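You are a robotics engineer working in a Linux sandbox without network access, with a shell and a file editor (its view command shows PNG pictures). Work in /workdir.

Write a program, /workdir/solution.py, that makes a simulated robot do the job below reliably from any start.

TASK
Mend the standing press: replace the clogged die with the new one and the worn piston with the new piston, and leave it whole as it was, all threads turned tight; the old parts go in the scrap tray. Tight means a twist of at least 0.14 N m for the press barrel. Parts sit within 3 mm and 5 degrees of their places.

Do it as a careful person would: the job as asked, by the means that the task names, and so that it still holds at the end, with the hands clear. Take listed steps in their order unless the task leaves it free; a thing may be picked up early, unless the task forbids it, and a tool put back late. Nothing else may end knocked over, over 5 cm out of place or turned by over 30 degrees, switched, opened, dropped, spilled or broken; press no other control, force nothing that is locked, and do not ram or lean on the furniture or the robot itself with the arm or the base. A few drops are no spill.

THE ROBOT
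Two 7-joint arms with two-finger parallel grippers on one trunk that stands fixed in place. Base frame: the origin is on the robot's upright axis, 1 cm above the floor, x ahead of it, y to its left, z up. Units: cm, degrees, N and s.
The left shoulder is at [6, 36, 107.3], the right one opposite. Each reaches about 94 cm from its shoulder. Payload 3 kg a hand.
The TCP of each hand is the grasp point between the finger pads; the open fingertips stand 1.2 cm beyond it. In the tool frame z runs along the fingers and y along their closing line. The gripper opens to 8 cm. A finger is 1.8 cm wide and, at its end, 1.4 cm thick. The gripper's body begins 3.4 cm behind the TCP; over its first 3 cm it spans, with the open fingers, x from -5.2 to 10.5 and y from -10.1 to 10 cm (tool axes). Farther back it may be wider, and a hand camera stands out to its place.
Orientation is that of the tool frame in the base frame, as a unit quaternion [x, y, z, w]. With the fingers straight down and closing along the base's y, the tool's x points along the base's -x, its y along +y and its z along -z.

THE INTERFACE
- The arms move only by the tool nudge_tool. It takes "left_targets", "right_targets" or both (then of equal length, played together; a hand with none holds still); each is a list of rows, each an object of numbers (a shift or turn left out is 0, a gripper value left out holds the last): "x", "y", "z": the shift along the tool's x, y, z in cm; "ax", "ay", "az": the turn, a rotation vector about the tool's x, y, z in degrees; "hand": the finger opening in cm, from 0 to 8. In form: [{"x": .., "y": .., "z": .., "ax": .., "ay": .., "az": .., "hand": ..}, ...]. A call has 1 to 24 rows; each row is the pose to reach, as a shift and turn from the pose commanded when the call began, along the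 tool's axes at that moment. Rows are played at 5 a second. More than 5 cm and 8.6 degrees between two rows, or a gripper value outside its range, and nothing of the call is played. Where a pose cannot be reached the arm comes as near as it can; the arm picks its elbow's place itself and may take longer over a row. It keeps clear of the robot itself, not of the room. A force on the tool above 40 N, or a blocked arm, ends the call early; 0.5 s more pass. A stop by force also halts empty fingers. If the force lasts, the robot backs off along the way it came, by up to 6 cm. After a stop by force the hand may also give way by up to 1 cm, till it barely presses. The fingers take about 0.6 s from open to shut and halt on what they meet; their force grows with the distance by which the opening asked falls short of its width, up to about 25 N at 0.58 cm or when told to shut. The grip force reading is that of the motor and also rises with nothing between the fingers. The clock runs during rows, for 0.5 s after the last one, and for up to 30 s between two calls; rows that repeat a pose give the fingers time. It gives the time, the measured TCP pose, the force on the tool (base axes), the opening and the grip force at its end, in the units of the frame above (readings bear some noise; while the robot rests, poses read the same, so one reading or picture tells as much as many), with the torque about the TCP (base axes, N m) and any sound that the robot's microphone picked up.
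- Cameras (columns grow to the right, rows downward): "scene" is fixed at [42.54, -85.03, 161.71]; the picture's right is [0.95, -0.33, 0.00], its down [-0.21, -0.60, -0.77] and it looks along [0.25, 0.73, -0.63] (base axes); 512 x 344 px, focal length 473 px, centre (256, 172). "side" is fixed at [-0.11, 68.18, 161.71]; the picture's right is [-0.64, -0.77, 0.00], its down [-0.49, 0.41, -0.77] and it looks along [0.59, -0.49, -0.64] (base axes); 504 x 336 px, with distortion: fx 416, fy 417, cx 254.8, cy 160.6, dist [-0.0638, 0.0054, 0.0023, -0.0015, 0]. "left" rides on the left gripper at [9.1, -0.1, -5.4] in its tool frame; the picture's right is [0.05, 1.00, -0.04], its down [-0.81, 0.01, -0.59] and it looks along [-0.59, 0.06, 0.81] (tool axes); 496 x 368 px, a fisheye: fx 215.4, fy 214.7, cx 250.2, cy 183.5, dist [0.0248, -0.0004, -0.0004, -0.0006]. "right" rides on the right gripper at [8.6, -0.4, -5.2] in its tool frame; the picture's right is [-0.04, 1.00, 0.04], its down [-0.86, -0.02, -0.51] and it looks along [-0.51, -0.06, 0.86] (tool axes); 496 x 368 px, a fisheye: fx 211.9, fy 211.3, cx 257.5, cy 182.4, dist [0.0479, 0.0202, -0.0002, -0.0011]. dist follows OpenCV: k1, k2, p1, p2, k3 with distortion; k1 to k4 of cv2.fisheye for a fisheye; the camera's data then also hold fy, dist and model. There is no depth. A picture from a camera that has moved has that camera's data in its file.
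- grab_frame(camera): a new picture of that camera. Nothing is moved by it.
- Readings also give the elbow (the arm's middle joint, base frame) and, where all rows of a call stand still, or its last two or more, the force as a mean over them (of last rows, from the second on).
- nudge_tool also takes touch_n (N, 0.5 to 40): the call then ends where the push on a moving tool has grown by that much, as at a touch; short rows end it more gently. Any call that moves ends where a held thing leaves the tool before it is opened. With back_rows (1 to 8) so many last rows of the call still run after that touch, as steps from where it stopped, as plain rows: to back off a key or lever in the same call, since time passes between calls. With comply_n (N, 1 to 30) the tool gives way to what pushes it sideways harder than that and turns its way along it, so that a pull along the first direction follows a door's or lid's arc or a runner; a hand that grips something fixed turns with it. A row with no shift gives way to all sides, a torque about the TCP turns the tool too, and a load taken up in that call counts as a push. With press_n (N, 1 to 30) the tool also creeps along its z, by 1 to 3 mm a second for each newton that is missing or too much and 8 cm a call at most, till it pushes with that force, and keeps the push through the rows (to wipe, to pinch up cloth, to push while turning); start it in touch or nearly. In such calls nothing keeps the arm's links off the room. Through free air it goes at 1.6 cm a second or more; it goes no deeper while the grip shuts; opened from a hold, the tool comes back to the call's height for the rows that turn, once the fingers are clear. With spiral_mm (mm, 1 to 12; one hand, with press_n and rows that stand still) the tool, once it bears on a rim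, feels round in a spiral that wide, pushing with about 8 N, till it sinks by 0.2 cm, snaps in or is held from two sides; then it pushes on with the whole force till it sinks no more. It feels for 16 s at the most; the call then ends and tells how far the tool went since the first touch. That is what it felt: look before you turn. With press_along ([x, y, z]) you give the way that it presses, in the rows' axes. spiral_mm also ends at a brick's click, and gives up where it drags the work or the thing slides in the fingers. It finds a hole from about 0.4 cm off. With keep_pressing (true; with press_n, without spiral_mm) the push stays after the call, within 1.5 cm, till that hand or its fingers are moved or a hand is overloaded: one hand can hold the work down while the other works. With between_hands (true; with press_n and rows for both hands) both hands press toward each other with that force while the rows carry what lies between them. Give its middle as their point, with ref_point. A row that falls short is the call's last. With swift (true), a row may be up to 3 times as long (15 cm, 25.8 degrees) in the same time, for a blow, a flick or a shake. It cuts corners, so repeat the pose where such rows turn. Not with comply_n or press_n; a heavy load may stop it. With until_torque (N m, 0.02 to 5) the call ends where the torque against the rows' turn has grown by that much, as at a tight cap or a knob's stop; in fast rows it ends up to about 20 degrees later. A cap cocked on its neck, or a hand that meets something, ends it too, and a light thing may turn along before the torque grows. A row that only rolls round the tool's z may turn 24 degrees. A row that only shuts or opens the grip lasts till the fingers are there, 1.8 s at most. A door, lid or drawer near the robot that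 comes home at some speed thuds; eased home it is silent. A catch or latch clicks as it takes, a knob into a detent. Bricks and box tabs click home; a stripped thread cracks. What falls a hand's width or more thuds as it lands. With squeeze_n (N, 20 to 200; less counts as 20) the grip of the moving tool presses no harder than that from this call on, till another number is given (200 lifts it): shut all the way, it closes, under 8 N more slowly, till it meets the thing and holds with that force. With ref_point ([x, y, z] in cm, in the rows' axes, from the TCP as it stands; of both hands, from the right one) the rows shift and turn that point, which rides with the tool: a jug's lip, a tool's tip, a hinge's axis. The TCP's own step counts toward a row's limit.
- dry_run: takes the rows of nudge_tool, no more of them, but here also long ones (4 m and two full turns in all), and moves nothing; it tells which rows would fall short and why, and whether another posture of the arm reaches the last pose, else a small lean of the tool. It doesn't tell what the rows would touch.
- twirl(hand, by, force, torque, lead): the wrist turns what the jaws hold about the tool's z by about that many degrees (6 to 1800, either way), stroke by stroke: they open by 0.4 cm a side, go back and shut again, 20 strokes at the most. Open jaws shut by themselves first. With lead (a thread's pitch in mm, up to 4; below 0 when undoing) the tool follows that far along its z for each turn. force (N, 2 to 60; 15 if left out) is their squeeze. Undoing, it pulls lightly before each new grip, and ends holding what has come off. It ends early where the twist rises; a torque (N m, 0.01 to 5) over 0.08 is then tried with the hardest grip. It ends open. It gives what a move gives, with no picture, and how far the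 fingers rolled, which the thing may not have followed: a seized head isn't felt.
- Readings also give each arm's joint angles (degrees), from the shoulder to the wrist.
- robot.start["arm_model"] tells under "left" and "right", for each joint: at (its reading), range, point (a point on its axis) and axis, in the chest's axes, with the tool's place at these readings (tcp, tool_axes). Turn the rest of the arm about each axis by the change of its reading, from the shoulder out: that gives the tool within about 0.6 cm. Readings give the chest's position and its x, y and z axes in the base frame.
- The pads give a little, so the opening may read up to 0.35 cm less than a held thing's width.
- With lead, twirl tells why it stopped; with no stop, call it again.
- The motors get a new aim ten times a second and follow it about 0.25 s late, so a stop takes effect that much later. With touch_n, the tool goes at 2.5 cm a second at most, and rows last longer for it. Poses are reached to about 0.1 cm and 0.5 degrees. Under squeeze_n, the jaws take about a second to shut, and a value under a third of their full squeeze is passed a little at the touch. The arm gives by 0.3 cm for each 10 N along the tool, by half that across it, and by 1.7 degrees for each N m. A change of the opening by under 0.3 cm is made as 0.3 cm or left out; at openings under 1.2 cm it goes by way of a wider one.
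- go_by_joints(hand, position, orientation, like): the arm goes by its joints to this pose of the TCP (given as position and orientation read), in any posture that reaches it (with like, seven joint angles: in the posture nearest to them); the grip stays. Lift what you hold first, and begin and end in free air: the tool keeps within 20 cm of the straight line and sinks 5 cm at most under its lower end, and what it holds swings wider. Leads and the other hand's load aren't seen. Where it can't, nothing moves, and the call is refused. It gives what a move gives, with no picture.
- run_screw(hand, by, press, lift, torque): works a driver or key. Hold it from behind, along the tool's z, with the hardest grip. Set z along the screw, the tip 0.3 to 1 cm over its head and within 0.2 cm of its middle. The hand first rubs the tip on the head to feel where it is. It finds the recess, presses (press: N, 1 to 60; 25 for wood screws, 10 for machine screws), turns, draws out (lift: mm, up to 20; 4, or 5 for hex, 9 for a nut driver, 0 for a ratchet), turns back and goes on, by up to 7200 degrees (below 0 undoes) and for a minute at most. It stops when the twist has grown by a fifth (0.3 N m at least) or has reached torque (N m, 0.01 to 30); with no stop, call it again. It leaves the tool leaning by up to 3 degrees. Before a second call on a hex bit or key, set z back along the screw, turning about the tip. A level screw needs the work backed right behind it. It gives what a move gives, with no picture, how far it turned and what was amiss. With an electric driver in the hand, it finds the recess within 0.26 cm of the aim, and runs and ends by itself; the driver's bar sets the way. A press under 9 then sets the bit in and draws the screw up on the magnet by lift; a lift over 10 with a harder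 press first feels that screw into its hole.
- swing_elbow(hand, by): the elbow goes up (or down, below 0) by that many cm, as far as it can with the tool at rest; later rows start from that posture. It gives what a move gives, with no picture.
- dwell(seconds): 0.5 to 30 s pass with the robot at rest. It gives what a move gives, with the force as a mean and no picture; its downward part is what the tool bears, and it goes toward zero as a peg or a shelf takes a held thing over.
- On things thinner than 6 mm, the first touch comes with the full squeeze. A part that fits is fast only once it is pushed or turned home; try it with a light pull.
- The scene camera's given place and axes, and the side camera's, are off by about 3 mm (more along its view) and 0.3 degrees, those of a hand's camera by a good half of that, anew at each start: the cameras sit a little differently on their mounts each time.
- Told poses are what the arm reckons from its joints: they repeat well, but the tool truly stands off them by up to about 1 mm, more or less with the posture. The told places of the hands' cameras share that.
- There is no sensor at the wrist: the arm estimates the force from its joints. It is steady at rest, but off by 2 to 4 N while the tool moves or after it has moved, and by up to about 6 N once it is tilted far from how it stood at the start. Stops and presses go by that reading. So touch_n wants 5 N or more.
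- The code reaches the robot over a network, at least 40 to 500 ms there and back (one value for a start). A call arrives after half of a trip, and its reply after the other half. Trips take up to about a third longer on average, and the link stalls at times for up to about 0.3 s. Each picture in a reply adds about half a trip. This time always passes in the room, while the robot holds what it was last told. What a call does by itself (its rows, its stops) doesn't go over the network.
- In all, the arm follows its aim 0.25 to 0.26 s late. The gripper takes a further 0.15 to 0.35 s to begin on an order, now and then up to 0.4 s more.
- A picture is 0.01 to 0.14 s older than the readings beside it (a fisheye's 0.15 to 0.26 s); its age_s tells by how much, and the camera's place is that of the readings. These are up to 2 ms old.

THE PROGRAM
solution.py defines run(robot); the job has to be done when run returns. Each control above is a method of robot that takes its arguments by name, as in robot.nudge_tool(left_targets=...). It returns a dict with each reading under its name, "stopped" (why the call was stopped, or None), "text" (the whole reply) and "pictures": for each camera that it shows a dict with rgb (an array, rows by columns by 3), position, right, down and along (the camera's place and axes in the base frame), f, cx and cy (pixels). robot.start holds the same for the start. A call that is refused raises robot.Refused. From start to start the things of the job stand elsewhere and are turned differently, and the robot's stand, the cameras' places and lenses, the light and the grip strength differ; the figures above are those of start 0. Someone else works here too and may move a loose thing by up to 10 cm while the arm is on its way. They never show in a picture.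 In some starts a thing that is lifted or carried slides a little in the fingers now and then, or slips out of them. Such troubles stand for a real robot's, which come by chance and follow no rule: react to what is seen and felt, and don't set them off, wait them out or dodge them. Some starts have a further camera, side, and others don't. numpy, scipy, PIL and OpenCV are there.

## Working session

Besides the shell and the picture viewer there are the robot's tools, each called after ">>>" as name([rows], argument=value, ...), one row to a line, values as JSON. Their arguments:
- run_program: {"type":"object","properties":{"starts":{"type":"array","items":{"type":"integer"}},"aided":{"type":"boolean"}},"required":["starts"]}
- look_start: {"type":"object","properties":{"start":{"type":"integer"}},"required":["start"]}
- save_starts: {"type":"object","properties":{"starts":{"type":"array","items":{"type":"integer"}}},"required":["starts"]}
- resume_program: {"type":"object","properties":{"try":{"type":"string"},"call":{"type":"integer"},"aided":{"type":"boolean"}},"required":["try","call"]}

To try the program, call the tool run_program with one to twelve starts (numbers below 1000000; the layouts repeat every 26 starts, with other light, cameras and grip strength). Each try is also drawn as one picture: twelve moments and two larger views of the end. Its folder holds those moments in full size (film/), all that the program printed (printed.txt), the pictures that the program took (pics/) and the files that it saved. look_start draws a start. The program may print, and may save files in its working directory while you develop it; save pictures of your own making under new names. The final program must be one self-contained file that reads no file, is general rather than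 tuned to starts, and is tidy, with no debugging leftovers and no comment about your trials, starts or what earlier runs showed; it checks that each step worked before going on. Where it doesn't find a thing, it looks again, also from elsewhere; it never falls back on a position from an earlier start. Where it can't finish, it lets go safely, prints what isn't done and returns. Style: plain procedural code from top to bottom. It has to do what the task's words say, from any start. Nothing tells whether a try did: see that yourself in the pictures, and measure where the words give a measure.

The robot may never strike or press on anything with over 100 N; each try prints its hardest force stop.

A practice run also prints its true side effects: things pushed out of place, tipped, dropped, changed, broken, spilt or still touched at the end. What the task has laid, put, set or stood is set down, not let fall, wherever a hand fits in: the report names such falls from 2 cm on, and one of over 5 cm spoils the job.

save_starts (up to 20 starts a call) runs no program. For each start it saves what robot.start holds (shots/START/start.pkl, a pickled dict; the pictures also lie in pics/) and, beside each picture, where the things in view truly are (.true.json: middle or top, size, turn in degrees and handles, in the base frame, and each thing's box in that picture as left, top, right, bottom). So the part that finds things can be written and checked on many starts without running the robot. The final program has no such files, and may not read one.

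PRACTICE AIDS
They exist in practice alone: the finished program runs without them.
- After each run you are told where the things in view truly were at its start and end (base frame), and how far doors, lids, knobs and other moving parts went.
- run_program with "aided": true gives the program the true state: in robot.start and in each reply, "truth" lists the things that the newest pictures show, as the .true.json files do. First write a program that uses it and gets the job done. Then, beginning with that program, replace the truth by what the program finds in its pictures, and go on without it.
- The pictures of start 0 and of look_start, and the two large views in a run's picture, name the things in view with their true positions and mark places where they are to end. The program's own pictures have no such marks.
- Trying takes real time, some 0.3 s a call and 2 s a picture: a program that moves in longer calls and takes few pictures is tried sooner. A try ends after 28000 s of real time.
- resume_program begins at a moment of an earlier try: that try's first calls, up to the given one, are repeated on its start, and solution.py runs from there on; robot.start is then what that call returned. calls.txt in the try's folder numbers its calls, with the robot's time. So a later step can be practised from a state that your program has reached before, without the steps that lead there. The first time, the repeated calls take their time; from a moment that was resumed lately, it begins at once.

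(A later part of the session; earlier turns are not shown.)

>>> run_program(starts=[3,6,2,4,9,11,20,22], aided=true)

```text
start 3: the program ran to its end; ended at 1022 s after 574 calls; force stops 0; side effects: none; picture: runs/016_start3/film.png
truly, at the start (base frame, cm): press stand middle [61.8, 12.0, 82.0], turned -89.0 degrees; new die middle [76.3, 37.9, 76.6], turned -23.0 degrees; new piston middle [69.0, 33.1, 78.1], turned 79.0 degrees; press bar middle [61.8, 12.0, 87.9], turned -89.0 degrees; press barrel middle [61.8, 12.0, 82.3], turned 129.0 degrees; worn piston middle [61.8, 12.0, 84.0], turned -89.0 degrees; scrap tray top [73.9, -9.1, 75.2], turned -89.0 degrees; scrap tray middle [73.9, -9.1, 76.2], turned -89.0 degrees; metal ring mould middle [76.2, 8.6, 75.9], turned -93.0 degrees; square tray middle [74.3, -35.5, 76.1], turned -84.0 degrees; metal ring mould middle [89.7, -18.0, 75.9], turned -157.0 degrees
truly, at the end (base frame, cm): press stand middle [61.4, 12.0, 80.5], turned -178.0 degrees; new die middle [61.6, 12.0, 78.6], turned -152.0 degrees; new piston middle [69.0, 33.1, 78.1], turned 79.0 degrees; press bar middle [80.0, 16.0, 75.5], turned -39.0 degrees; press barrel middle [61.3, 12.0, 80.7], turned -70.0 degrees; clogged die middle [73.9, -6.2, 75.9], turned -50.0 degrees; worn piston middle [71.4, -11.8, 78.5], turned -109.0 degrees; scrap tray top [73.9, -9.1, 75.2], turned -89.0 degrees; square tray middle [74.3, -35.5, 76.1], turned -84.0 degrees; metal ring mould middle [92.0, -35.7, 75.9], turned -169.0 degrees; metal ring mould middle [89.7, -18.0, 75.9], turned -157.0 degrees; scrap tray middle [73.9, -9.1, 76.2], turned -89.0 degrees; ring post middle [100.3, -24.4, 81.1], turned -80.0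 degrees; metal ring mould middle [98.1, -44.4, 75.9], turned 130.0 degrees; metal ring mould middle [101.6, -34.9, 75.9], turned 169.0 degrees; folded red t-shirt middle [65.9, 56.1, 77.9], turned -82.0 degrees
Stopped, as the stand is nowhere to be seen. Not done: tighten barrel, install new piston, | 575 calls 956 s

start 6: the program ran to its end; ended at 1023 s after 609 calls; force stops 0; side effects: none; picture: runs/016_start6/film.png
truly, at the start (base frame, cm): press stand middle [60.8, 7.2, 80.8], turned -75.0 degrees; new die middle [66.6, 32.0, 75.3], turned 127.0 degrees; new piston middle [71.5, 35.0, 78.0], turned -1.0 degrees; press bar middle [60.8, 7.2, 86.9], turned -75.0 degrees; press barrel middle [60.8, 7.2, 81.3], turned -97.0 degrees; worn piston middle [60.8, 7.2, 82.9], turned -75.0 degrees; scrap tray top [78.5, -10.2, 73.9], turned -63.0 degrees; spares block middle [67.9, 35.2, 74.8], turned -74.0 degrees; folded red t-shirt middle [62.4, 53.8, 76.6], turned -79.0 degrees; folded white t-shirt middle [62.0, 54.1, 74.5], turned -82.0 degrees
truly, at the end (base frame, cm): press stand middle [65.9, 5.9, 80.8], turned -119.0 degrees; new die middle [65.9, 5.8, 78.9], turned 155.0 degrees; new piston middle [71.5, 35.0, 78.0], turned -1.0 degrees; press bar middle [72.0, 20.0, 74.2], turned -35.0 degrees; press barrel middle [65.9, 5.9, 81.1], turned 60.0 degrees; clogged die middle [76.9, -7.8, 74.6], turned -10.0 degrees; worn piston middle [76.7, -14.8, 77.3], turned -90.0 degrees; scrap tray top [78.5, -10.2, 73.9], turned -63.0 degrees; metal ring mould middle [75.2, 6.9, 74.6], turned -90.0 degrees; scrap tray middle [78.5, -10.2, 75.0], turned -63.0 degrees; leaflet middle [94.3, 15.0, 85.8], turned -78.0 degrees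; spares block middle [67.9, 35.2, 74.8], turned -74.0 degrees; metal ring mould middle [90.6, -27.3, 74.6], turned -133.0 degrees; square tray middle [75.4, -39.2, 74.8], turned -78.0 degrees
Stopped, as the stand is nowhere to be seen. Not done: tighten barrel, install new piston, | 610 calls 943 s

start 2: the program ran to its end; ended at 826 s after 471 calls; force stops 0; side effects: none; picture: runs/016_start2/film.png
truly, at the start (base frame, cm): press stand middle [62.3, 14.1, 81.8], turned -68.0 degrees; new die middle [65.5, 36.5, 76.0], turned 169.0 degrees; new piston middle [76.2, 41.7, 75.5], turned 92.0 degrees; press bar middle [62.3, 14.1, 88.1], turned -68.0 degrees; press barrel middle [62.3, 14.1, 82.1], turned -68.0 degrees; worn piston middle [62.3, 14.1, 83.9], turned -68.0 degrees; scrap tray top [82.2, -4.7, 74.5], turned -92.0 degrees; spares block middle [68.5, 35.2, 75.5], turned -90.0 degrees; folded red t-shirt middle [61.5, 59.8, 77.2], turned -77.0 degrees
truly, at the end (base frame, cm): press stand middle [62.5, 14.1, 81.8], turned -67.0 degrees; new die middle [65.5, 36.5, 76.0], turned 169.0 degrees; new piston middle [76.2, 41.7, 75.5], turned 92.0 degrees; press bar middle [81.9, 22.0, 74.8], turned -67.0 degrees; press barrel middle [69.9, 20.1, 77.5], turned -59.0 degrees; clogged die middle [79.1, -4.6, 75.2], turned -108.0 degrees; worn piston middle [84.8, -7.8, 78.0], turned -100.0 degrees; scrap tray top [82.2, -4.7, 74.5], turned -92.0 degrees; square tray middle [77.6, -29.6, 75.5], turned -78.0 degrees; metal ring mould middle [96.1, -32.8, 75.1], turned -168.0 degrees; metal ring mould middle [93.2, -19.1, 75.1], turned 166.0 degrees; metal ring mould middle [103.2, -26.7, 75.1], turned -156.0 degrees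; metal ring mould middle [106.5, -37.0, 75.1], turned -164.0 degrees; ring post middle [102.7, -12.7, 79.8], turned -84.0 degrees; scrap tray middle [82.2, -4.7, 75.6], turned -92.0 degrees; folded red t-shirt middle [61.5, 59.8, 77.2], turned -77.0 degrees
Stopped, as the clogged die is nowhere to be seen. Not done: scrap clogged die, install ne | 472 calls 687 s

start 4: the program ran to its end; ended at 783 s after 432 calls; force stops 0; side effects: none; picture: runs/016_start4/film.png
truly, at the start (base frame, cm): press stand middle [67.3, 14.2, 81.0], turned -96.0 degrees; new die middle [86.9, 29.4, 74.2], turned 13.0 degrees; new piston middle [87.4, 18.5, 74.8], turned 72.0 degrees; press bar middle [67.3, 14.2, 87.3], turned -96.0 degrees; press barrel middle [67.3, 14.2, 81.4], turned 151.0 degrees; worn piston middle [67.3, 14.2, 83.2], turned -96.0 degrees; scrap tray top [77.8, -21.0, 73.9], turned -99.0 degrees; scrap tray middle [77.8, -21.0, 74.9], turned -99.0 degrees; metal ring mould middle [77.5, -2.5, 74.4], turned -109.0 degrees; square tray middle [62.7, -43.0, 74.9], turned -100.0 degrees; metal ring mould middle [81.8, -35.7, 74.4], turned 170.0 degrees; ring post middle [90.6, -40.1, 79.2], turned -115.0 degrees
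truly, at the end (base frame, cm): press stand middle [67.3, 14.2, 81.0], turned -96.0 degrees; new die middle [86.9, 29.4, 74.2], turned 13.0 degrees; new piston middle [87.4, 18.5, 74.8], turned 72.0 degrees; press bar middle [64.0, -14.0, 74.2], turned -126.0 degrees; press barrel middle [78.0, 12.1, 76.8], turned 179.0 degrees; clogged die middle [74.1, -19.8, 74.6], turned 52.0 degrees; worn piston middle [81.0, -24.3, 77.3], turned -130.0 degrees; scrap tray top [77.8, -21.0, 73.9], turned -99.0 degrees; metal ring mould middle [77.5, -2.5, 74.4], turned -109.0 degrees; scrap tray middle [77.8, -21.0, 74.9], turned -99.0 degrees; square tray middle [62.7, -43.0, 74.9], turned -100.0 degrees; metal ring mould middle [81.8, -35.7, 74.4], turned 170.0 degrees
Stopped, as the clogged die is nowhere to be seen. Not done: scrap clogged die, install ne | 433 calls 642 s

start 9: the program ran to its end; ended at 1101 s after 618 calls; force stops 0; side effects: none; picture: runs/016_start9/film.png
truly, at the start (base frame, cm): press stand middle [66.5, -0.9, 81.5], turned -107.0 degrees; new die middle [76.3, 25.4, 74.0], turned 68.0 degrees; new piston middle [86.1, 24.4, 78.3], turned 81.0 degrees; press bar middle [66.5, -0.9, 88.4], turned -107.0 degrees; press barrel middle [66.5, -0.9, 81.8], turned -107.0 degrees; worn piston middle [66.5, -0.9, 83.9], turned -107.0 degrees; scrap tray top [67.6, -26.0, 73.6], turned -103.0 degrees; scrap tray middle [67.6, -26.0, 74.5], turned -103.0 degrees; square tray middle [60.1, -47.7, 74.5], turned -110.0 degrees
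truly, at the end (base frame, cm): press stand middle [66.7, -0.9, 81.5], turned -110.0 degrees; new die middle [66.7, -0.9, 79.3], turned 49.0 degrees; new piston middle [66.7, -0.9, 83.9], turned 73.0 degrees; press bar middle [66.6, -0.9, 88.4], turned -110.0 degrees; press barrel middle [66.7, -0.9, 81.8], turned 44.0 degrees; clogged die middle [64.6, -25.5, 74.3], turned -149.0 degrees; worn piston middle [71.8, -23.8, 77.4], turned -120.0 degrees; scrap tray top [67.6, -26.0, 73.6], turned -103.0 degrees; square tray middle [60.1, -47.7, 74.5], turned -110.0 degrees; scrap tray middle [67.6, -26.0, 74.5], turned -103.0 degrees
The press is mended. | 619 calls 963 s

start 11: the program ran to its end; ended at 492 s after 289 calls; force stops 0; side effects: none; picture: runs/016_start11/film.png
truly, at the start (base frame, cm): press stand middle [71.3, 9.1, 81.4], turned -83.0 degrees; new die middle [78.9, 29.8, 75.2], turned 17.0 degrees; new piston middle [70.5, 36.8, 78.2], turned 48.0 degrees; press bar middle [71.3, 9.1, 88.1], turned -83.0 degrees; press barrel middle [71.3, 9.1, 81.7], turned -83.0 degrees; worn piston middle [71.3, 9.1, 83.7], turned -83.0 degrees; scrap tray top [88.2, -7.0, 73.6], turned -78.0 degrees; spares block middle [74.4, 34.9, 74.7], turned -80.0 degrees; folded red t-shirt middle [69.4, 56.4, 76.3], turned -80.0 degrees; folded white t-shirt middle [69.1, 56.7, 74.2], turned -83.0 degrees
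truly, at the end (base frame, cm): press stand middle [71.4, 9.1, 81.4], turned -83.0 degrees; new die middle [78.9, 29.8, 75.2], turned 17.0 degrees; new piston middle [70.5, 36.8, 78.2], turned 48.0 degrees; press bar middle [84.0, 32.1, 73.9], turned -73.0 degrees; press barrel middle [80.1, 18.1, 76.8], turned -79.0 degrees; clogged die middle [71.4, 9.1, 79.2], turned -83.0 degrees; worn piston middle [88.6, -9.7, 77.3], turned -108.0 degrees; scrap tray top [88.2, -7.0, 73.6], turned -78.0 degrees; metal ring mould middle [81.3, 9.2, 74.2], turned -91.0 degrees; scrap tray middle [88.2, -7.0, 74.6], turned -78.0 degrees; folded red t-shirt middle [69.4, 56.4, 76.3], turned -80.0 degrees; spares block middle [74.4, 34.9, 74.7], turned -80.0 degrees; folded white t-shirt middle [69.1, 56.7, 74.2], turned -83.0 degrees
Stopped, as too many tries. Not done: scrap clogged die, install new die, install barrel,  | 290 calls 463 s

start 20: the program ran to its end; ended at 995 s after 519 calls; force stops 0; side effects: none; picture: runs/016_start20/film.png
truly, at the start (base frame, cm): press stand middle [73.1, 12.0, 81.2], turned -73.0 degrees; new die middle [72.0, 39.6, 74.5], turned -131.0 degrees; new piston middle [77.9, 33.9, 74.5], turned 87.0 degrees; press bar middle [73.1, 12.0, 87.9], turned -73.0 degrees; press barrel middle [73.1, 12.0, 81.5], turned -73.0 degrees; worn piston middle [73.1, 12.0, 83.5], turned -73.0 degrees; scrap tray top [74.6, -12.2, 73.5], turned -90.0 degrees; scrap tray middle [74.6, -12.2, 74.4], turned -90.0 degrees; spares block middle [67.6, 35.4, 74.6], turned -74.0 degrees; metal ring mould middle [74.8, 9.5, 74.2], turned -88.0 degrees; square tray middle [75.5, -33.6, 74.5], turned -79.0 degrees; folded red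 t-shirt middle [61.0, 56.1, 76.2], turned -78.0 degrees; folded white t-shirt middle [60.6, 56.4, 74.2], turned -80.0 degrees
truly, at the end (base frame, cm): press stand middle [73.2, 12.1, 81.2], turned -72.0 degrees; new die middle [72.0, 39.6, 74.5], turned -131.0 degrees; new piston middle [77.9, 33.9, 74.5], turned 87.0 degrees; press bar middle [58.1, 10.1, 73.9], turned 148.0 degrees; press barrel middle [82.1, 24.1, 76.7], turned -40.0 degrees; worn piston middle [77.5, -9.4, 77.2], turned -60.0 degrees; scrap tray top [74.7, -12.2, 73.5], turned -90.0 degrees; scrap tray middle [74.7, -12.2, 74.4], turned -90.0 degrees; metal ring mould middle [90.9, -21.3, 74.2], turned 159.0 degrees; square tray middle [75.5, -33.6, 74.5], turned -79.0 degrees; ring post middle [101.3, -19.5, 79.6], turned -79.0 degrees; metal ring mould middle [74.8, 9.5, 74.2], turned -88.0 degrees; metal ring mould middle [94.0, -37.1, 74.2], turned -169.0 degrees; metal ring mould middle [103.1, -30.4, 74.2], turned -174.0 degrees; folded red t-shirt middle [61.0, 56.1, 76.2], turned -78.0 degrees; leaflet middle [100.0, 16.2, 86.7], turned -78.0 degrees
Stopped, as the clogged die is nowhere to be seen. Not done: scrap clogged die, install ne | 520 calls 793 s

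start 22: the program ran to its end; ended at 1078 s after 631 calls; force stops 0; side effects: none; picture: runs/016_start22/film.png
truly, at the start (base frame, cm): press stand middle [68.5, -7.5, 81.1], turned -91.0 degrees; new die middle [83.9, 20.7, 75.2], turned 136.0 degrees; new piston middle [72.8, 14.1, 74.6], turned 119.0 degrees; press bar middle [68.5, -7.5, 87.5], turned -91.0 degrees; press barrel middle [68.5, -7.5, 81.4], turned -91.0 degrees; worn piston middle [68.5, -7.5, 83.3], turned -91.0 degrees; scrap tray top [82.4, -26.6, 73.7], turned -97.0 degrees; spares block middle [81.5, 16.7, 74.7], turned -73.0 degrees; folded red t-shirt middle [78.9, 38.6, 76.4], turned -91.0 degrees
truly, at the end (base frame, cm): press stand middle [68.6, -7.4, 81.1], turned -138.0 degrees; new die middle [68.6, -7.4, 79.0], turned -13.0 degrees; new piston middle [72.8, 14.1, 74.6], turned 119.0 degrees; press bar middle [72.0, -32.0, 74.0], turned 149.0 degrees; press barrel middle [68.6, -7.4, 81.4], turned -161.0 degrees; clogged die middle [82.7, -28.8, 74.4], turned 120.0 degrees; worn piston middle [80.0, -22.9, 77.2], turned -100.0 degrees; scrap tray top [82.4, -26.6, 73.7], turned -97.0 degrees; square tray middle [71.8, -53.4, 74.7], turned -95.0 degrees
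Stopped, as the stand is nowhere to be seen. Not done: tighten barrel, install new piston, | 632 calls 972 s
```

```bash
cd /workdir && ls && wc src/*.py dev/*.py && cat src/a_motion.py
```

```text
crop.py
dev
mk.sh
mont.py
pics
runs
shots
solution.py
src
start0
v
   149    639   5098 src/a_motion.py
   191   1102   9135 src/b_vision.py
    94    662   5119 src/c_fit.py
   270   1750  14534 src/d_find.py
   235   1803  13259 src/e_plan.py
   208   1124   8829 src/f_watch.py
   379   2119  16697 src/g_job.py
    35    114   2223 dev/armchk.py
     9     50    688 dev/calls.py
    33    102   2022 dev/col.py
    18     65    879 dev/e1.py
    35    148   1906 dev/e2.py
    12     62    658 dev/e3.py
    29    129   1390 dev/e4.py
    41    161   1849 dev/e5.py
    61    257   2954 dev/e6.py
    35    147   1676 dev/e7.py
    30    122   1667 dev/e8.py
    21    101   1422 dev/lay.py
    74    420   4014 dev/lib0.py
    14     47    462 dev/logs.py
    55    218   3034 dev/off.py
    23    203   1320 dev/s1.py
    20     83   1237 dev/shape.py
    13     51    693 dev/show.py
    10     38    749 dev/t_cal.py
    11     46    926 dev/t_dbg.py
    16     66    999 dev/t_grasp.py
    31    102   1804 dev/t_parts.py
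    30    107   1987 dev/t_plan.py
    14     53    754 dev/t_press.py
     4     12    252 dev/t_remap.py
     7     17    360 dev/t_tray.py
     6     23    381 dev/timing.py
    68    551   4274 dev/wrap.py
  2281  12694 115251 total
"""Mend the standing press: a new die and a new piston go in, the old ones go in the scrap tray.

Lengths are in cm and angles in degrees. Every thing is a few boxes and cylinders whose edges are
fitted to the hand cameras' pictures; every fit of one part in another is checked by touch.
"""
from types import SimpleNamespace

import cv2
import numpy as np
from scipy import ndimage
from scipy.spatial.transform import Rotation

UP = np.array([0.0, 0.0, 1.0])
SHOULDER = {"left": np.array([6.0, 36.0, 107.3]), "right": np.array([6.0, -36.0, 107.3])}
SIDE = {"left": 1.0, "right": -1.0}
FINGERTIP = 1.22

cell = SimpleNamespace()


class Stuck(Exception):
    """A step of the job cannot be done."""


class Mishap(Exception):
    """One try at a step went wrong."""


# ---------------------------------------------------------------- geometry

def unit(v):
    return v / (np.linalg.norm(v, axis=-1, keepdims=True) + 1e-12)


def length(v):
    return np.linalg.norm(v, axis=-1)


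def wrap(angle, low=-180.0):
    return (angle - low) % 360.0 + low


def turn(vector):
    return Rotation.from_rotvec(np.array(vector, float), degrees=True).as_matrix()


def turn_vector(axes):
    return Rotation.from_matrix(axes).as_rotvec(degrees=True)


def swing(a, b):
    """The rotation vector that takes direction a to direction b the short way."""
    normal = np.cross(a, b)
    return unit(normal) * np.degrees(np.arctan2(length(normal), a @ b))


def heading(yaw):
    return np.array([np.cos(np.radians(yaw)), np.sin(np.radians(yaw)), 0.0])


def bearing(v):
    return np.degrees(np.arctan2(v[..., 1], v[..., 0]))


def at_height(point, z):
    return np.array([point[0], point[1], z])


def facing(yaw, lean=(0.0, 0.0, 0.0)):
    """Tool axes with the fingers down and the camera looking along yaw, then tipped by lean."""
    return turn(lean) @ turn(UP * yaw) @ np.diag([-1.0, 1.0, -1.0])


def yaw_and_lean(hand, point, axes):
    """The inverse of facing, with the yaw counted within the wrist's range."""
    lean = swing(-UP, axes[:, 2])
    outward = bearing(point - SHOULDER[hand])
    yaw = bearing(-(turn(-lean) @ axes)[:, 0])
    return outward + SIDE[hand] * wrap(SIDE[hand] * (yaw - outward), -225.0), lean


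# ---------------------------------------------------------------- arm motion

def tool(hand):
    """The measured place and axes of a hand's TCP."""
    axes = Rotation.from_quat(cell.reading[hand + "_orientation"]).as_matrix()
    return np.array(cell.reading[hand + "_position"], float), axes


def opening(hand):
    return cell.reading[hand + "_gripper_width"]


def play(hand, poses, width=None, **options):
    """Play base-frame poses as one call and keep track of the commanded pose. Gives the stop."""
    start, start_axes = cell.aim[hand]
    rows = []
    for point, axes in poses:
        numbers = np.r_[(point - start) @ start_axes, turn_vector(start_axes.T @ axes)]
        rows.append(dict(zip(("x", "y", "z", "ax", "ay", "az"), numbers.round(4).tolist())))
        if width is not None:
            rows[-1]["hand"] = float(width)
    cell.reading = cell.robot.nudge_tool(**{hand + "_targets": rows}, **options)
    point, axes = tool(hand)
    miss, twist = poses[-1][0] - point, turn_vector(poses[-1][1] @ axes.T)
    if cell.reading["stopped"] or length(miss) > 0.25 or length(twist) > 1.2:
        cell.aim[hand] = point, axes
    else:
        cell.aim[hand] = point + 0.5 * miss, turn(0.5 * twist) @ axes
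    return cell.reading["stopped"]


def line(hand, start, end, step, spin=7.0):
    """Poses from one pose to another, turning the way the wrist can."""
    yaw_a, lean_a = yaw_and_lean(hand, *start)
    yaw_b, lean_b = yaw_and_lean(hand, *end)
    angle = np.hypot(yaw_b - yaw_a, 1.3 * length(lean_b - lean_a))
    count = int(max(1, np.ceil(length(end[0] - start[0]) / step), np.ceil(angle / spin)))
    return [(start[0] + t * (end[0] - start[0]),
             facing(yaw_a + t * (yaw_b - yaw_a), lean_a + t * (lean_b - lean_a)))
            for t in np.arange(1, count + 1) / count]


def move(hand, point, axes=None, step=3.0, **options):
    """Go straight to a pose. Gives None on arrival, else why the tool stopped."""
    axes = cell.aim[hand][1] if axes is None else axes
    while True:
        poses = line(hand, cell.aim[hand], (point, axes), step)
        stop = play(hand, poses[:24], **options)
        if not stop and length(tool(hand)[0] - poses[:24][-1][0]) > 1.0:
            stop = "the arm fell short"
        if stop or len(poses) <= 24:
            return stop


def settle(hand, point, axes, within=0.035):
    """Trim the pose until the readings agree with it."""
    for _ in range(4):
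        here, here_axes = tool(hand)
        if length((here - point) * [1, 1, 0.5]) < within and length(turn_vector(axes @ here_axes.T)) < 7 * within:
            return
        play(hand, [(point, axes)])


def grip(hand, width):
    """Drive the fingers to an opening and give the opening that they reach."""
    cell.reading = cell.robot.nudge_tool(**{hand + "_targets": [{"hand": float(width)}] * 2})
    return opening(hand)
```

```bash
cd /workdir && cat src/g_job.py
```

```text
# ---------------------------------------------------------------- taking up and setting down

def slid(grasp, shift, pitch):
    """A grasp after the part has pitched about the pads and shifted, in tool axes."""
    pads, axes = 0.7 * UP, turn([0, pitch, 0])
    return pads + axes @ (grasp[0] + shift - pads), axes @ grasp[1], grasp[2]


def fit_grasp(view, grasp, spread):
    """Fit the held part in a view: along the tool's x and y, downward, and in pitch. Gives the grasp and its match."""
    point, axes = view["tool"]
    ways = np.array([[1, 0, 0], [0, 1, 0], -axes[2] * [1, 0, 1]])
    (item,), share = fit(lambda n: [in_hand(slid(grasp, n[:3] @ ways, n[3]), view["tool"])], spread, [view],
                         other_things(cell.held["name"]), (6, 4, 3, 2), 0.15)
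    return ((item["point"] - point) @ axes, axes.T @ item["axes"], grasp[2]), share


def note_grasp(name, hand):
    """Measure how a part that still rests on its support lies in the shut fingers."""
    view, item = look(hand), cell.things[name]
    point, axes = view["tool"]
    # The pads centre the part between them and square it up.
    axis = item["axes"][:, 2] @ axes
    lie = turn([0, np.degrees(np.arctan2(-axis[0], -axis[2])), 0]) @ facing(0)
    cell.held = dict(name=name, hand=hand, grasp=((item["point"] - point) @ axes * [1, 0, 1], lie, opening(hand)))
    cell.held["grasp"] = fit_grasp(view, cell.held["grasp"], [0.02, 0.005, 1e-4, 1e-4])[0]


def check_grasp(view):
    """See whether the held part has slid in the fingers. Gives how far."""
    name, hand, before = (cell.held[key] for key in ("name", "hand", "grasp"))
    if opening(hand) < before[2] - 1.0:
        raise Mishap(f"the {name} has slipped out")
    down = -view["tool"][1][2] * [1, 0, 1]
    choices = [(before, fit_grasp(view, before, [0.01, 0.02, 0.01, 0.1])[1])]
    for pitch, freedom, doubt in ((0, 1e-4, 0.08), (0, 5, 0.15), (-12, 5, 0.2), (12, 5, 0.2)):
        for drop in (-0.3, 0.0, 0.3, 0.6, 0.9):
            grasp, share = fit_grasp(view, slid(before, drop * down, pitch), [1e-4, 0.01, 0.2, freedom])
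            choices.append((grasp, share - doubt))
    cell.held["grasp"] = grasp = max(choices, key=lambda choice: choice[1])[0]
    cell.things[name] = in_hand(grasp, view["tool"])
    return length(grasp[0] - before[0]) + 0.05 * length(turn_vector(grasp[1] @ before[1].T))


def reach_for(name, hold):
    """Bring the open fingers round a part, after a last look at it."""
    hand, before = hold["hand"], cell.things[name]
    grip(hand, hold["width"])
    travel(hand, hold["point"] + 4 * UP, hold["axes"])
    review(look(hand), name)
    change = cell.things[name]["axes"] @ before["axes"].T
    point, axes = cell.things[name]["point"] + change @ (hold["point"] - before["point"]), change @ hold["axes"]
    if move(hand, point + 3 * UP, axes) or move(hand, point, axes, step=0.2, touch_n=7):
        rise(hand, 4)
        cell.failed.append((point, axes))
        cell.lost += [name] * (name not in cell.mounted)
        raise Mishap(f"the hand met something on its way to the {name}")
    settle(hand, point, axes, 0.06)


def pick(name, hold):
    """Grip a part and lift it clear of its place."""
    hand = hold["hand"]
    reach_for(name, hold)
    if abs(grip(hand, 0) + 0.1 - hold["grasp"][2]) > 0.45:
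        grip(hand, hold["width"])
        cell.failed.append(tool(hand))
        rise(hand, 4)
        cell.lost.append(name)
        raise Mishap(f"the fingers missed the {name}")
    note_grasp(name, hand)
    draw_out(name, hand)


def draw_out(name, hand):
    depth = RIM[PARTS[name][0]] * cell.scale if name in cell.mounted else 0.0
    cell.mounted = [other for other in cell.mounted if other != name]
    stop = move(hand, cell.aim[hand][0] + UP * (depth + 2.5), step=0.4)
    if stop:
        raise Mishap(f"lifting the {name} was stopped ({stop})")


def aligned(goal):
    """The tool pose, near the present one, that brings the held part to the goal."""
    offset, lie, _ = cell.held["grasp"]
    axes = cell.aim[cell.held["hand"]][1]
    axes = turn(swing((axes @ lie)[:, 2], goal["axes"][:, 2])) @ axes
    if goal["shape"] == "bar":
        axes = turn(UP * wrap(2 * (bearing(goal["axes"][:, 0]) - bearing((axes @ lie)[:, 0]))) / 2) @ axes
    return goal["point"] - axes @ offset, axes


def release():
    """Let go of the held part where it rests, and draw the fingers off it."""
    name, hand, grasp = (cell.held[key] for key in ("name", "hand", "grasp"))
    if opening(hand) < grasp[2] - 1.0:
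        raise Mishap(f"the {name} has slipped out")
    cell.things[name] = in_hand(grasp, tool(hand))
    grip(hand, grasp[2] + 0.6)
    grip(hand, grasp[2] + 1.5)
    cell.held = None
    rise(hand, 4)


def set_down(places):
    """Set the held part on the best of the places. Tells whether there was a way to."""
    name, hand = cell.held["name"], cell.held["hand"]
    for _ in range(5):
        puts = holds(hand, name, places, cell.held["grasp"])
        if not puts:
            return False
        goal = puts[0]["item"]
        travel(hand, puts[0]["point"] + 4 * UP, puts[0]["axes"])
        view = look(hand)
        slide = check_grasp(view)
        review(view, "tray" if in_tray(goal) else None)
        if slide > 0.4:
            continue
        point, axes = aligned(goal)
        move(hand, point + 3 * UP, axes)
        if abs(lower(hand, point, axes, 0.9)) < 0.7:
            release()
            cell.things[name] = dict(goal, point=at_height(cell.things[name]["point"], goal["point"][2]))
            if tilt(goal) > 1 and not study(name, goal["point"]) or tilt(goal) < 1 and not refit(name, [look(hand)]):
                seek(name)
            return True
        rise(hand, 4)
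        places = [place for place in places if length(place[1]["point"] - goal["point"]) > 2.5]
    raise Mishap(f"no firm place was found for the {name}")


def transfer(name, places):
    """Move a part to the best of the places. Tells whether there was a way to."""
    if not cell.held:
        hold = best_transfer(name, places)
        if not hold:
            return False
        pick(name, hold)
    return set_down(places)


def in_tray(item):
    tray = cell.things["tray"]
    return (np.abs(to_own(tray, item["point"])) < tray["solids"][0][2] + [-1.5, -1.5, 5]).all()


# ---------------------------------------------------------------- the steps of the job

# How far above its seat a part first meets the rim of its mate; the barrel then lands on its thread.
RIM = {"die": 0.4, "barrel": 0.8, "piston": 5.0, "bar": 1.95}
THREAD, LEAD, PUSH = 0.45, 0.15, 8.0


def put_aside(name):
    """Stand a part on the table; if no grasp allows that, lay it so that the next one does."""
    if not (transfer(name, table_places(name)) or name != "bar" and transfer(name, table_places(name, True))):
        cell.lost += [name] * (name not in cell.mounted and not cell.held)
        raise Mishap(f"there is no way to move the {name}")


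def scrap(name):
    for _ in range(3):
        if not transfer(name, tray_places(name, name == "worn piston" and tilt(cell.things[name]) > 45)):
            put_aside(name)
        elif in_tray(cell.things[name]):
            return
    raise Mishap(f"the {name} isn't in the tray")


def roll(hand, by, rows, **options):
    """Turn the tool about its own axis, clockwise from above. Gives the stop."""
    rows = [{"az": by * k / rows} for k in range(1, rows + 1)]
    cell.reading = cell.robot.nudge_tool(**{hand + "_targets": rows}, **options)
    cell.aim[hand] = tool(hand)
    return cell.reading["stopped"]


def regrip_barrel(hand, raised, by):
    """Open, wind the wrist back far enough for a turn by this angle, and grip the barrel again."""
    offset, _, width = grasp_for("barrel", 0)
    point = seat("barrel")["point"] + UP * (offset[2] + raised)
    yaw = bearing(point - SHOULDER[hand]) - 45 * SIDE[hand] + by / 2
    grip(hand, width + 1.5)
    move(hand, point, facing(yaw_and_lean(hand, *tool(hand))[0]))
    back = yaw_and_lean(hand, *tool(hand))[0] - yaw
    roll(hand, back, int(abs(back) / 20) + 1)
    settle(hand, point, facing(yaw), 0.06)
    if abs(grip(hand, 0) + 0.1 - width) > 0.45:
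        leave_barrel(hand)
        raise Mishap("the fingers missed the barrel")


def reach_barrel():
    """Bring a hand's open fingers round the mounted barrel. Gives that hand."""
    ways = picks("barrel", fitters()[:1], [grasp_for("barrel", 0)])
    if not ways:
        raise Stuck("the barrel is out of reach")
    reach_for("barrel", dict(ways[0], point=ways[0]["point"] + THREAD * UP))
    return ways[0]["hand"]


def leave_barrel(hand):
    grip(hand, 4.8)
    rise(hand, 4)


def stroke(hand, sense, raised):
    """Turn the barrel by one swing of the wrist, bearing down so that the loose press stays put.

    Where the thread holds, the pads skid and so sink along the barrel: the less they sink under the
    push, the harder they twist. Gives the angle that the barrel turned, and that twist in N m or None.
    """
    regrip_barrel(hand, raised, 250 * sense)
    roll(hand, 0, 4, press_n=PUSH)
    top, first_yaw, turned = tool(hand)[0][2], yaw_and_lean(hand, *tool(hand))[0], 0.0
    for _ in range(8):
        roll(hand, 30 * sense, 4, press_n=PUSH)
        if top - sense * LEAD * turned / 360 - tool(hand)[0][2] > 0.3:
            regrip_barrel(hand, raised - sense * LEAD * turned / 360, 250 * sense)
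            roll(hand, 5 * sense, 5, press_n=PUSH)
            top = tool(hand)[0][2]
            roll(hand, 40 * sense, 8, press_n=PUSH)
            sunk, radius = top - tool(hand)[0][2], 1.53 * cell.scale
            return turned, PUSH * radius * np.radians(40) / sunk * radius / 100 if sunk > 0.15 else None
        turned = abs(yaw_and_lean(hand, *tool(hand))[0] - first_yaw)
    return turned, None


def unscrew(name):
    """Undo the barrel till it lifts off without the press."""
    if name not in cell.mounted:
        return
    hand, turned = reach_barrel(), 0.0
    for _ in range(14):
        turned += stroke(hand, -1, min(THREAD, LEAD * turned / 360))[0]
        if turned > 360 * (THREAD / LEAD + 0.7):
            regrip_barrel(hand, THREAD - 0.3, 0)
            cell.things[name] = shifted([seat(name)], THREAD * UP)[0]
            note_grasp(name, hand)
            move(hand, cell.aim[hand][0] + 0.7 * UP, step=0.15)
            stand = shifted([cell.things["stand"]], 0.35 * UP)
            (seen,), _ = fit(lambda n: shifted(stand, n), [0.2, 0.2, 0.5], [look(hand)], other_things("stand"), (9, 6, 4, 2))
            if seen["point"][2] < cell.table + 0.35:
                return draw_out(name, hand)
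            move(hand, cell.aim[hand][0] - 0.7 * UP, step=0.15)
            cell.held = None
    leave_barrel(hand)
    raise Stuck("the barrel doesn't come off")


def tighten(name):
    """Run the barrel down its thread till it holds, and prove its twist and its height."""
    hand, turned, twist = reach_barrel(), 0.0, None
    while twist is None and turned < 2200:
        angle, twist = stroke(hand, 1, max(0.0, THREAD - LEAD * turned / 360))
        turned += max(angle, 100)
    leave_barrel(hand)
    review(look(hand), name)
    height = feel(hand, to_base(seat(name), 3.4 * UP))
    print("twist", twist, "height", height, "turned", turned)


def peck_offsets():
    """Sideways offsets, in tool axes, at which to try a part on its mate: the likeliest first."""
    grid = np.array([[i + j / 2, 0.87 * j, 0] for i in range(-5, 6) for j in range(-3, 4)]) * 0.1
    return grid[np.argsort(length(grid * [0.75, 1, 0]), kind="stable")][:25]


def squarely_held():
    """Whether the held part lies upright, and deep enough in the fingers to be pushed on."""
    offset, lie, _ = cell.held["grasp"]
    return lie[2, 2] < -np.cos(np.radians(6)) and offset[2] < grasp_for(PARTS[cell.held["name"]][0], 0)[0][2] + 0.3


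def true_seat(name, view):
    """A part's seat, placed by the very edges that it has to meet, so that the camera's errors cancel."""
    neck = dict(cell.things["stand"], solids=[cylinder(1.84, (4.6, NECK_TOP)), hole(1.62, NECK_TOP)])
    parts = press_parts() if name == "bar" else [neck, *press_parts()[1:]]
    items, _ = fit(lambda n: shifted(parts, [n[0], n[1], 0]), [0.02, 0.02], [view],
                   other_things("stand", *cell.mounted), (3, 2, 2), 0.15)
    return shifted([seat(name)], items[0]["point"] - neck["point"])[0]


def mate(name):
    """Try the held part on its mate, a little to one side each time, and push it home. Tells whether it went."""
    hand, shape = cell.held["hand"], PARTS[name][0]
    rim, landing = RIM[shape] * cell.scale, THREAD * (shape == "barrel")
    hover = rim + (2.5 if shape == "barrel" else 1.7)
    ways = holds(hand, name, [(0, shifted([seat(name)], landing * UP)[0])], cell.held["grasp"], 1.0)
    if not ways:
        return False
    point, axes = ways[0]["point"], ways[0]["axes"]
    # The bar hides the press from straight above.
    aside = 7 * (shape == "bar") * axes[:, 1] * np.sign(axes[:, 1] @ (point - SHOULDER[hand]))
    offsets, touches = list(peck_offsets()), []
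    for _ in range(24):
        if len(touches) % 7 == 0 or touches[-1][0] > 0.25:
            travel(hand, point + UP * hover + aside, axes)
            view, touches = look(hand), []
            check_grasp(view)
            review(view, "stand")
            if not squarely_held():
                return False
            point, axes = aligned(true_seat(name, view))
            move(hand, point + UP * hover, axes, step=1.0)
        offset = offsets.pop(0)
        trial = point + axes @ offset * [1, 1, 0]
        if not move(hand, trial + UP * (rim + 0.45), axes, step=0.15, touch_n=7):
            settle(hand, trial + UP * (rim + 0.45), axes)
            lower(hand, trial + UP * rim, axes, 0.55)
        height = tool(hand)[0][2] - point[2] - rim
        if height < max([-0.06] + [level for level, _ in touches]) - 0.18:
            if abs(lower(hand, trial + UP * landing, axes)) < 0.22:
                release()
                return True
        offsets[:0] = [earlier for level, earlier in touches[-1:] if -0.25 < level < height - 0.18]
        touches.append((height, offset))
        move(hand, at_height(tool(hand)[0], point[2] + rim + max(height, 0) + 0.4), step=0.4)
    rise(hand, 2)
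    return False


def install(name):
    """Take a part upright, by way of the table if need be, and seat it in the press."""
    shape = PARTS[name][0]
    for _ in range(6):
        if not cell.held and tilt(cell.things[name]) < 3:
            ways = [way for hand in fitters() for way in picks(name, [hand], [grasp_for(shape, 0)])]
            if ways:
                pick(name, ways[0])
        if cell.held and squarely_held() and mate(name):
            cell.mounted.append(name)
            return place_press(cell.things["stand"])
        put_aside(name)
    raise Mishap(f"the {name} doesn't go in")


def recover():
    """Catch up with what a mishap left: a part gone from the fingers, or things gone from their places."""
    if cell.held:
        name, hand, grasp = (cell.held[key] for key in ("name", "hand", "grasp"))
        cell.things[name] = in_hand(grasp, tool(hand))
        if grip(hand, 0) < grasp[2] - 1.0:
            cell.held = None
            cell.lost.append(name)
            rise(hand, 6)
    while cell.lost:
        seek(cell.lost[0])
        del cell.lost[0]


def persevere(step, *names):
    """Do a step, and try it again after a mishap."""
    for _ in range(10):
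        try:
            recover()
            return step(*names)
        except Mishap as mishap:
            print(f"{step.__name__} {' '.join(names)}: {mishap}")
    raise Stuck("too many tries")


def run(robot):
    vars(cell).update(robot=robot, reading=robot.start, scale=1.0, things={}, held=None, failed=[], lost=[],
                      mounted=["bar", "worn piston", "barrel", "clogged die"], clutter=np.zeros(MAP_SIZE),
                      trim={hand: np.zeros(6) for hand in SIDE}, casts={hand: [[0, 0]] for hand in SIDE})
    cell.aim = {hand: tool(hand) for hand in SIDE}
    steps = [(survey,), (put_aside, "bar"), (scrap, "worn piston"), (unscrew, "barrel"), (put_aside, "barrel"),
             (scrap, "clogged die"), (install, "new die"), (install, "barrel"), (tighten, "barrel"),
             (install, "new piston"), (install, "bar"), (park, "left"), (park, "right")]
    try:
        while steps:
            persevere(*steps[0])
            del steps[0]
        print("The press is mended.")
    except (Stuck, robot.Refused) as trouble:
        print(f"Stopped, as {trouble}. Not done:", ", ".join(" ".join([step.__name__, *names]) for step, *names in steps))
```

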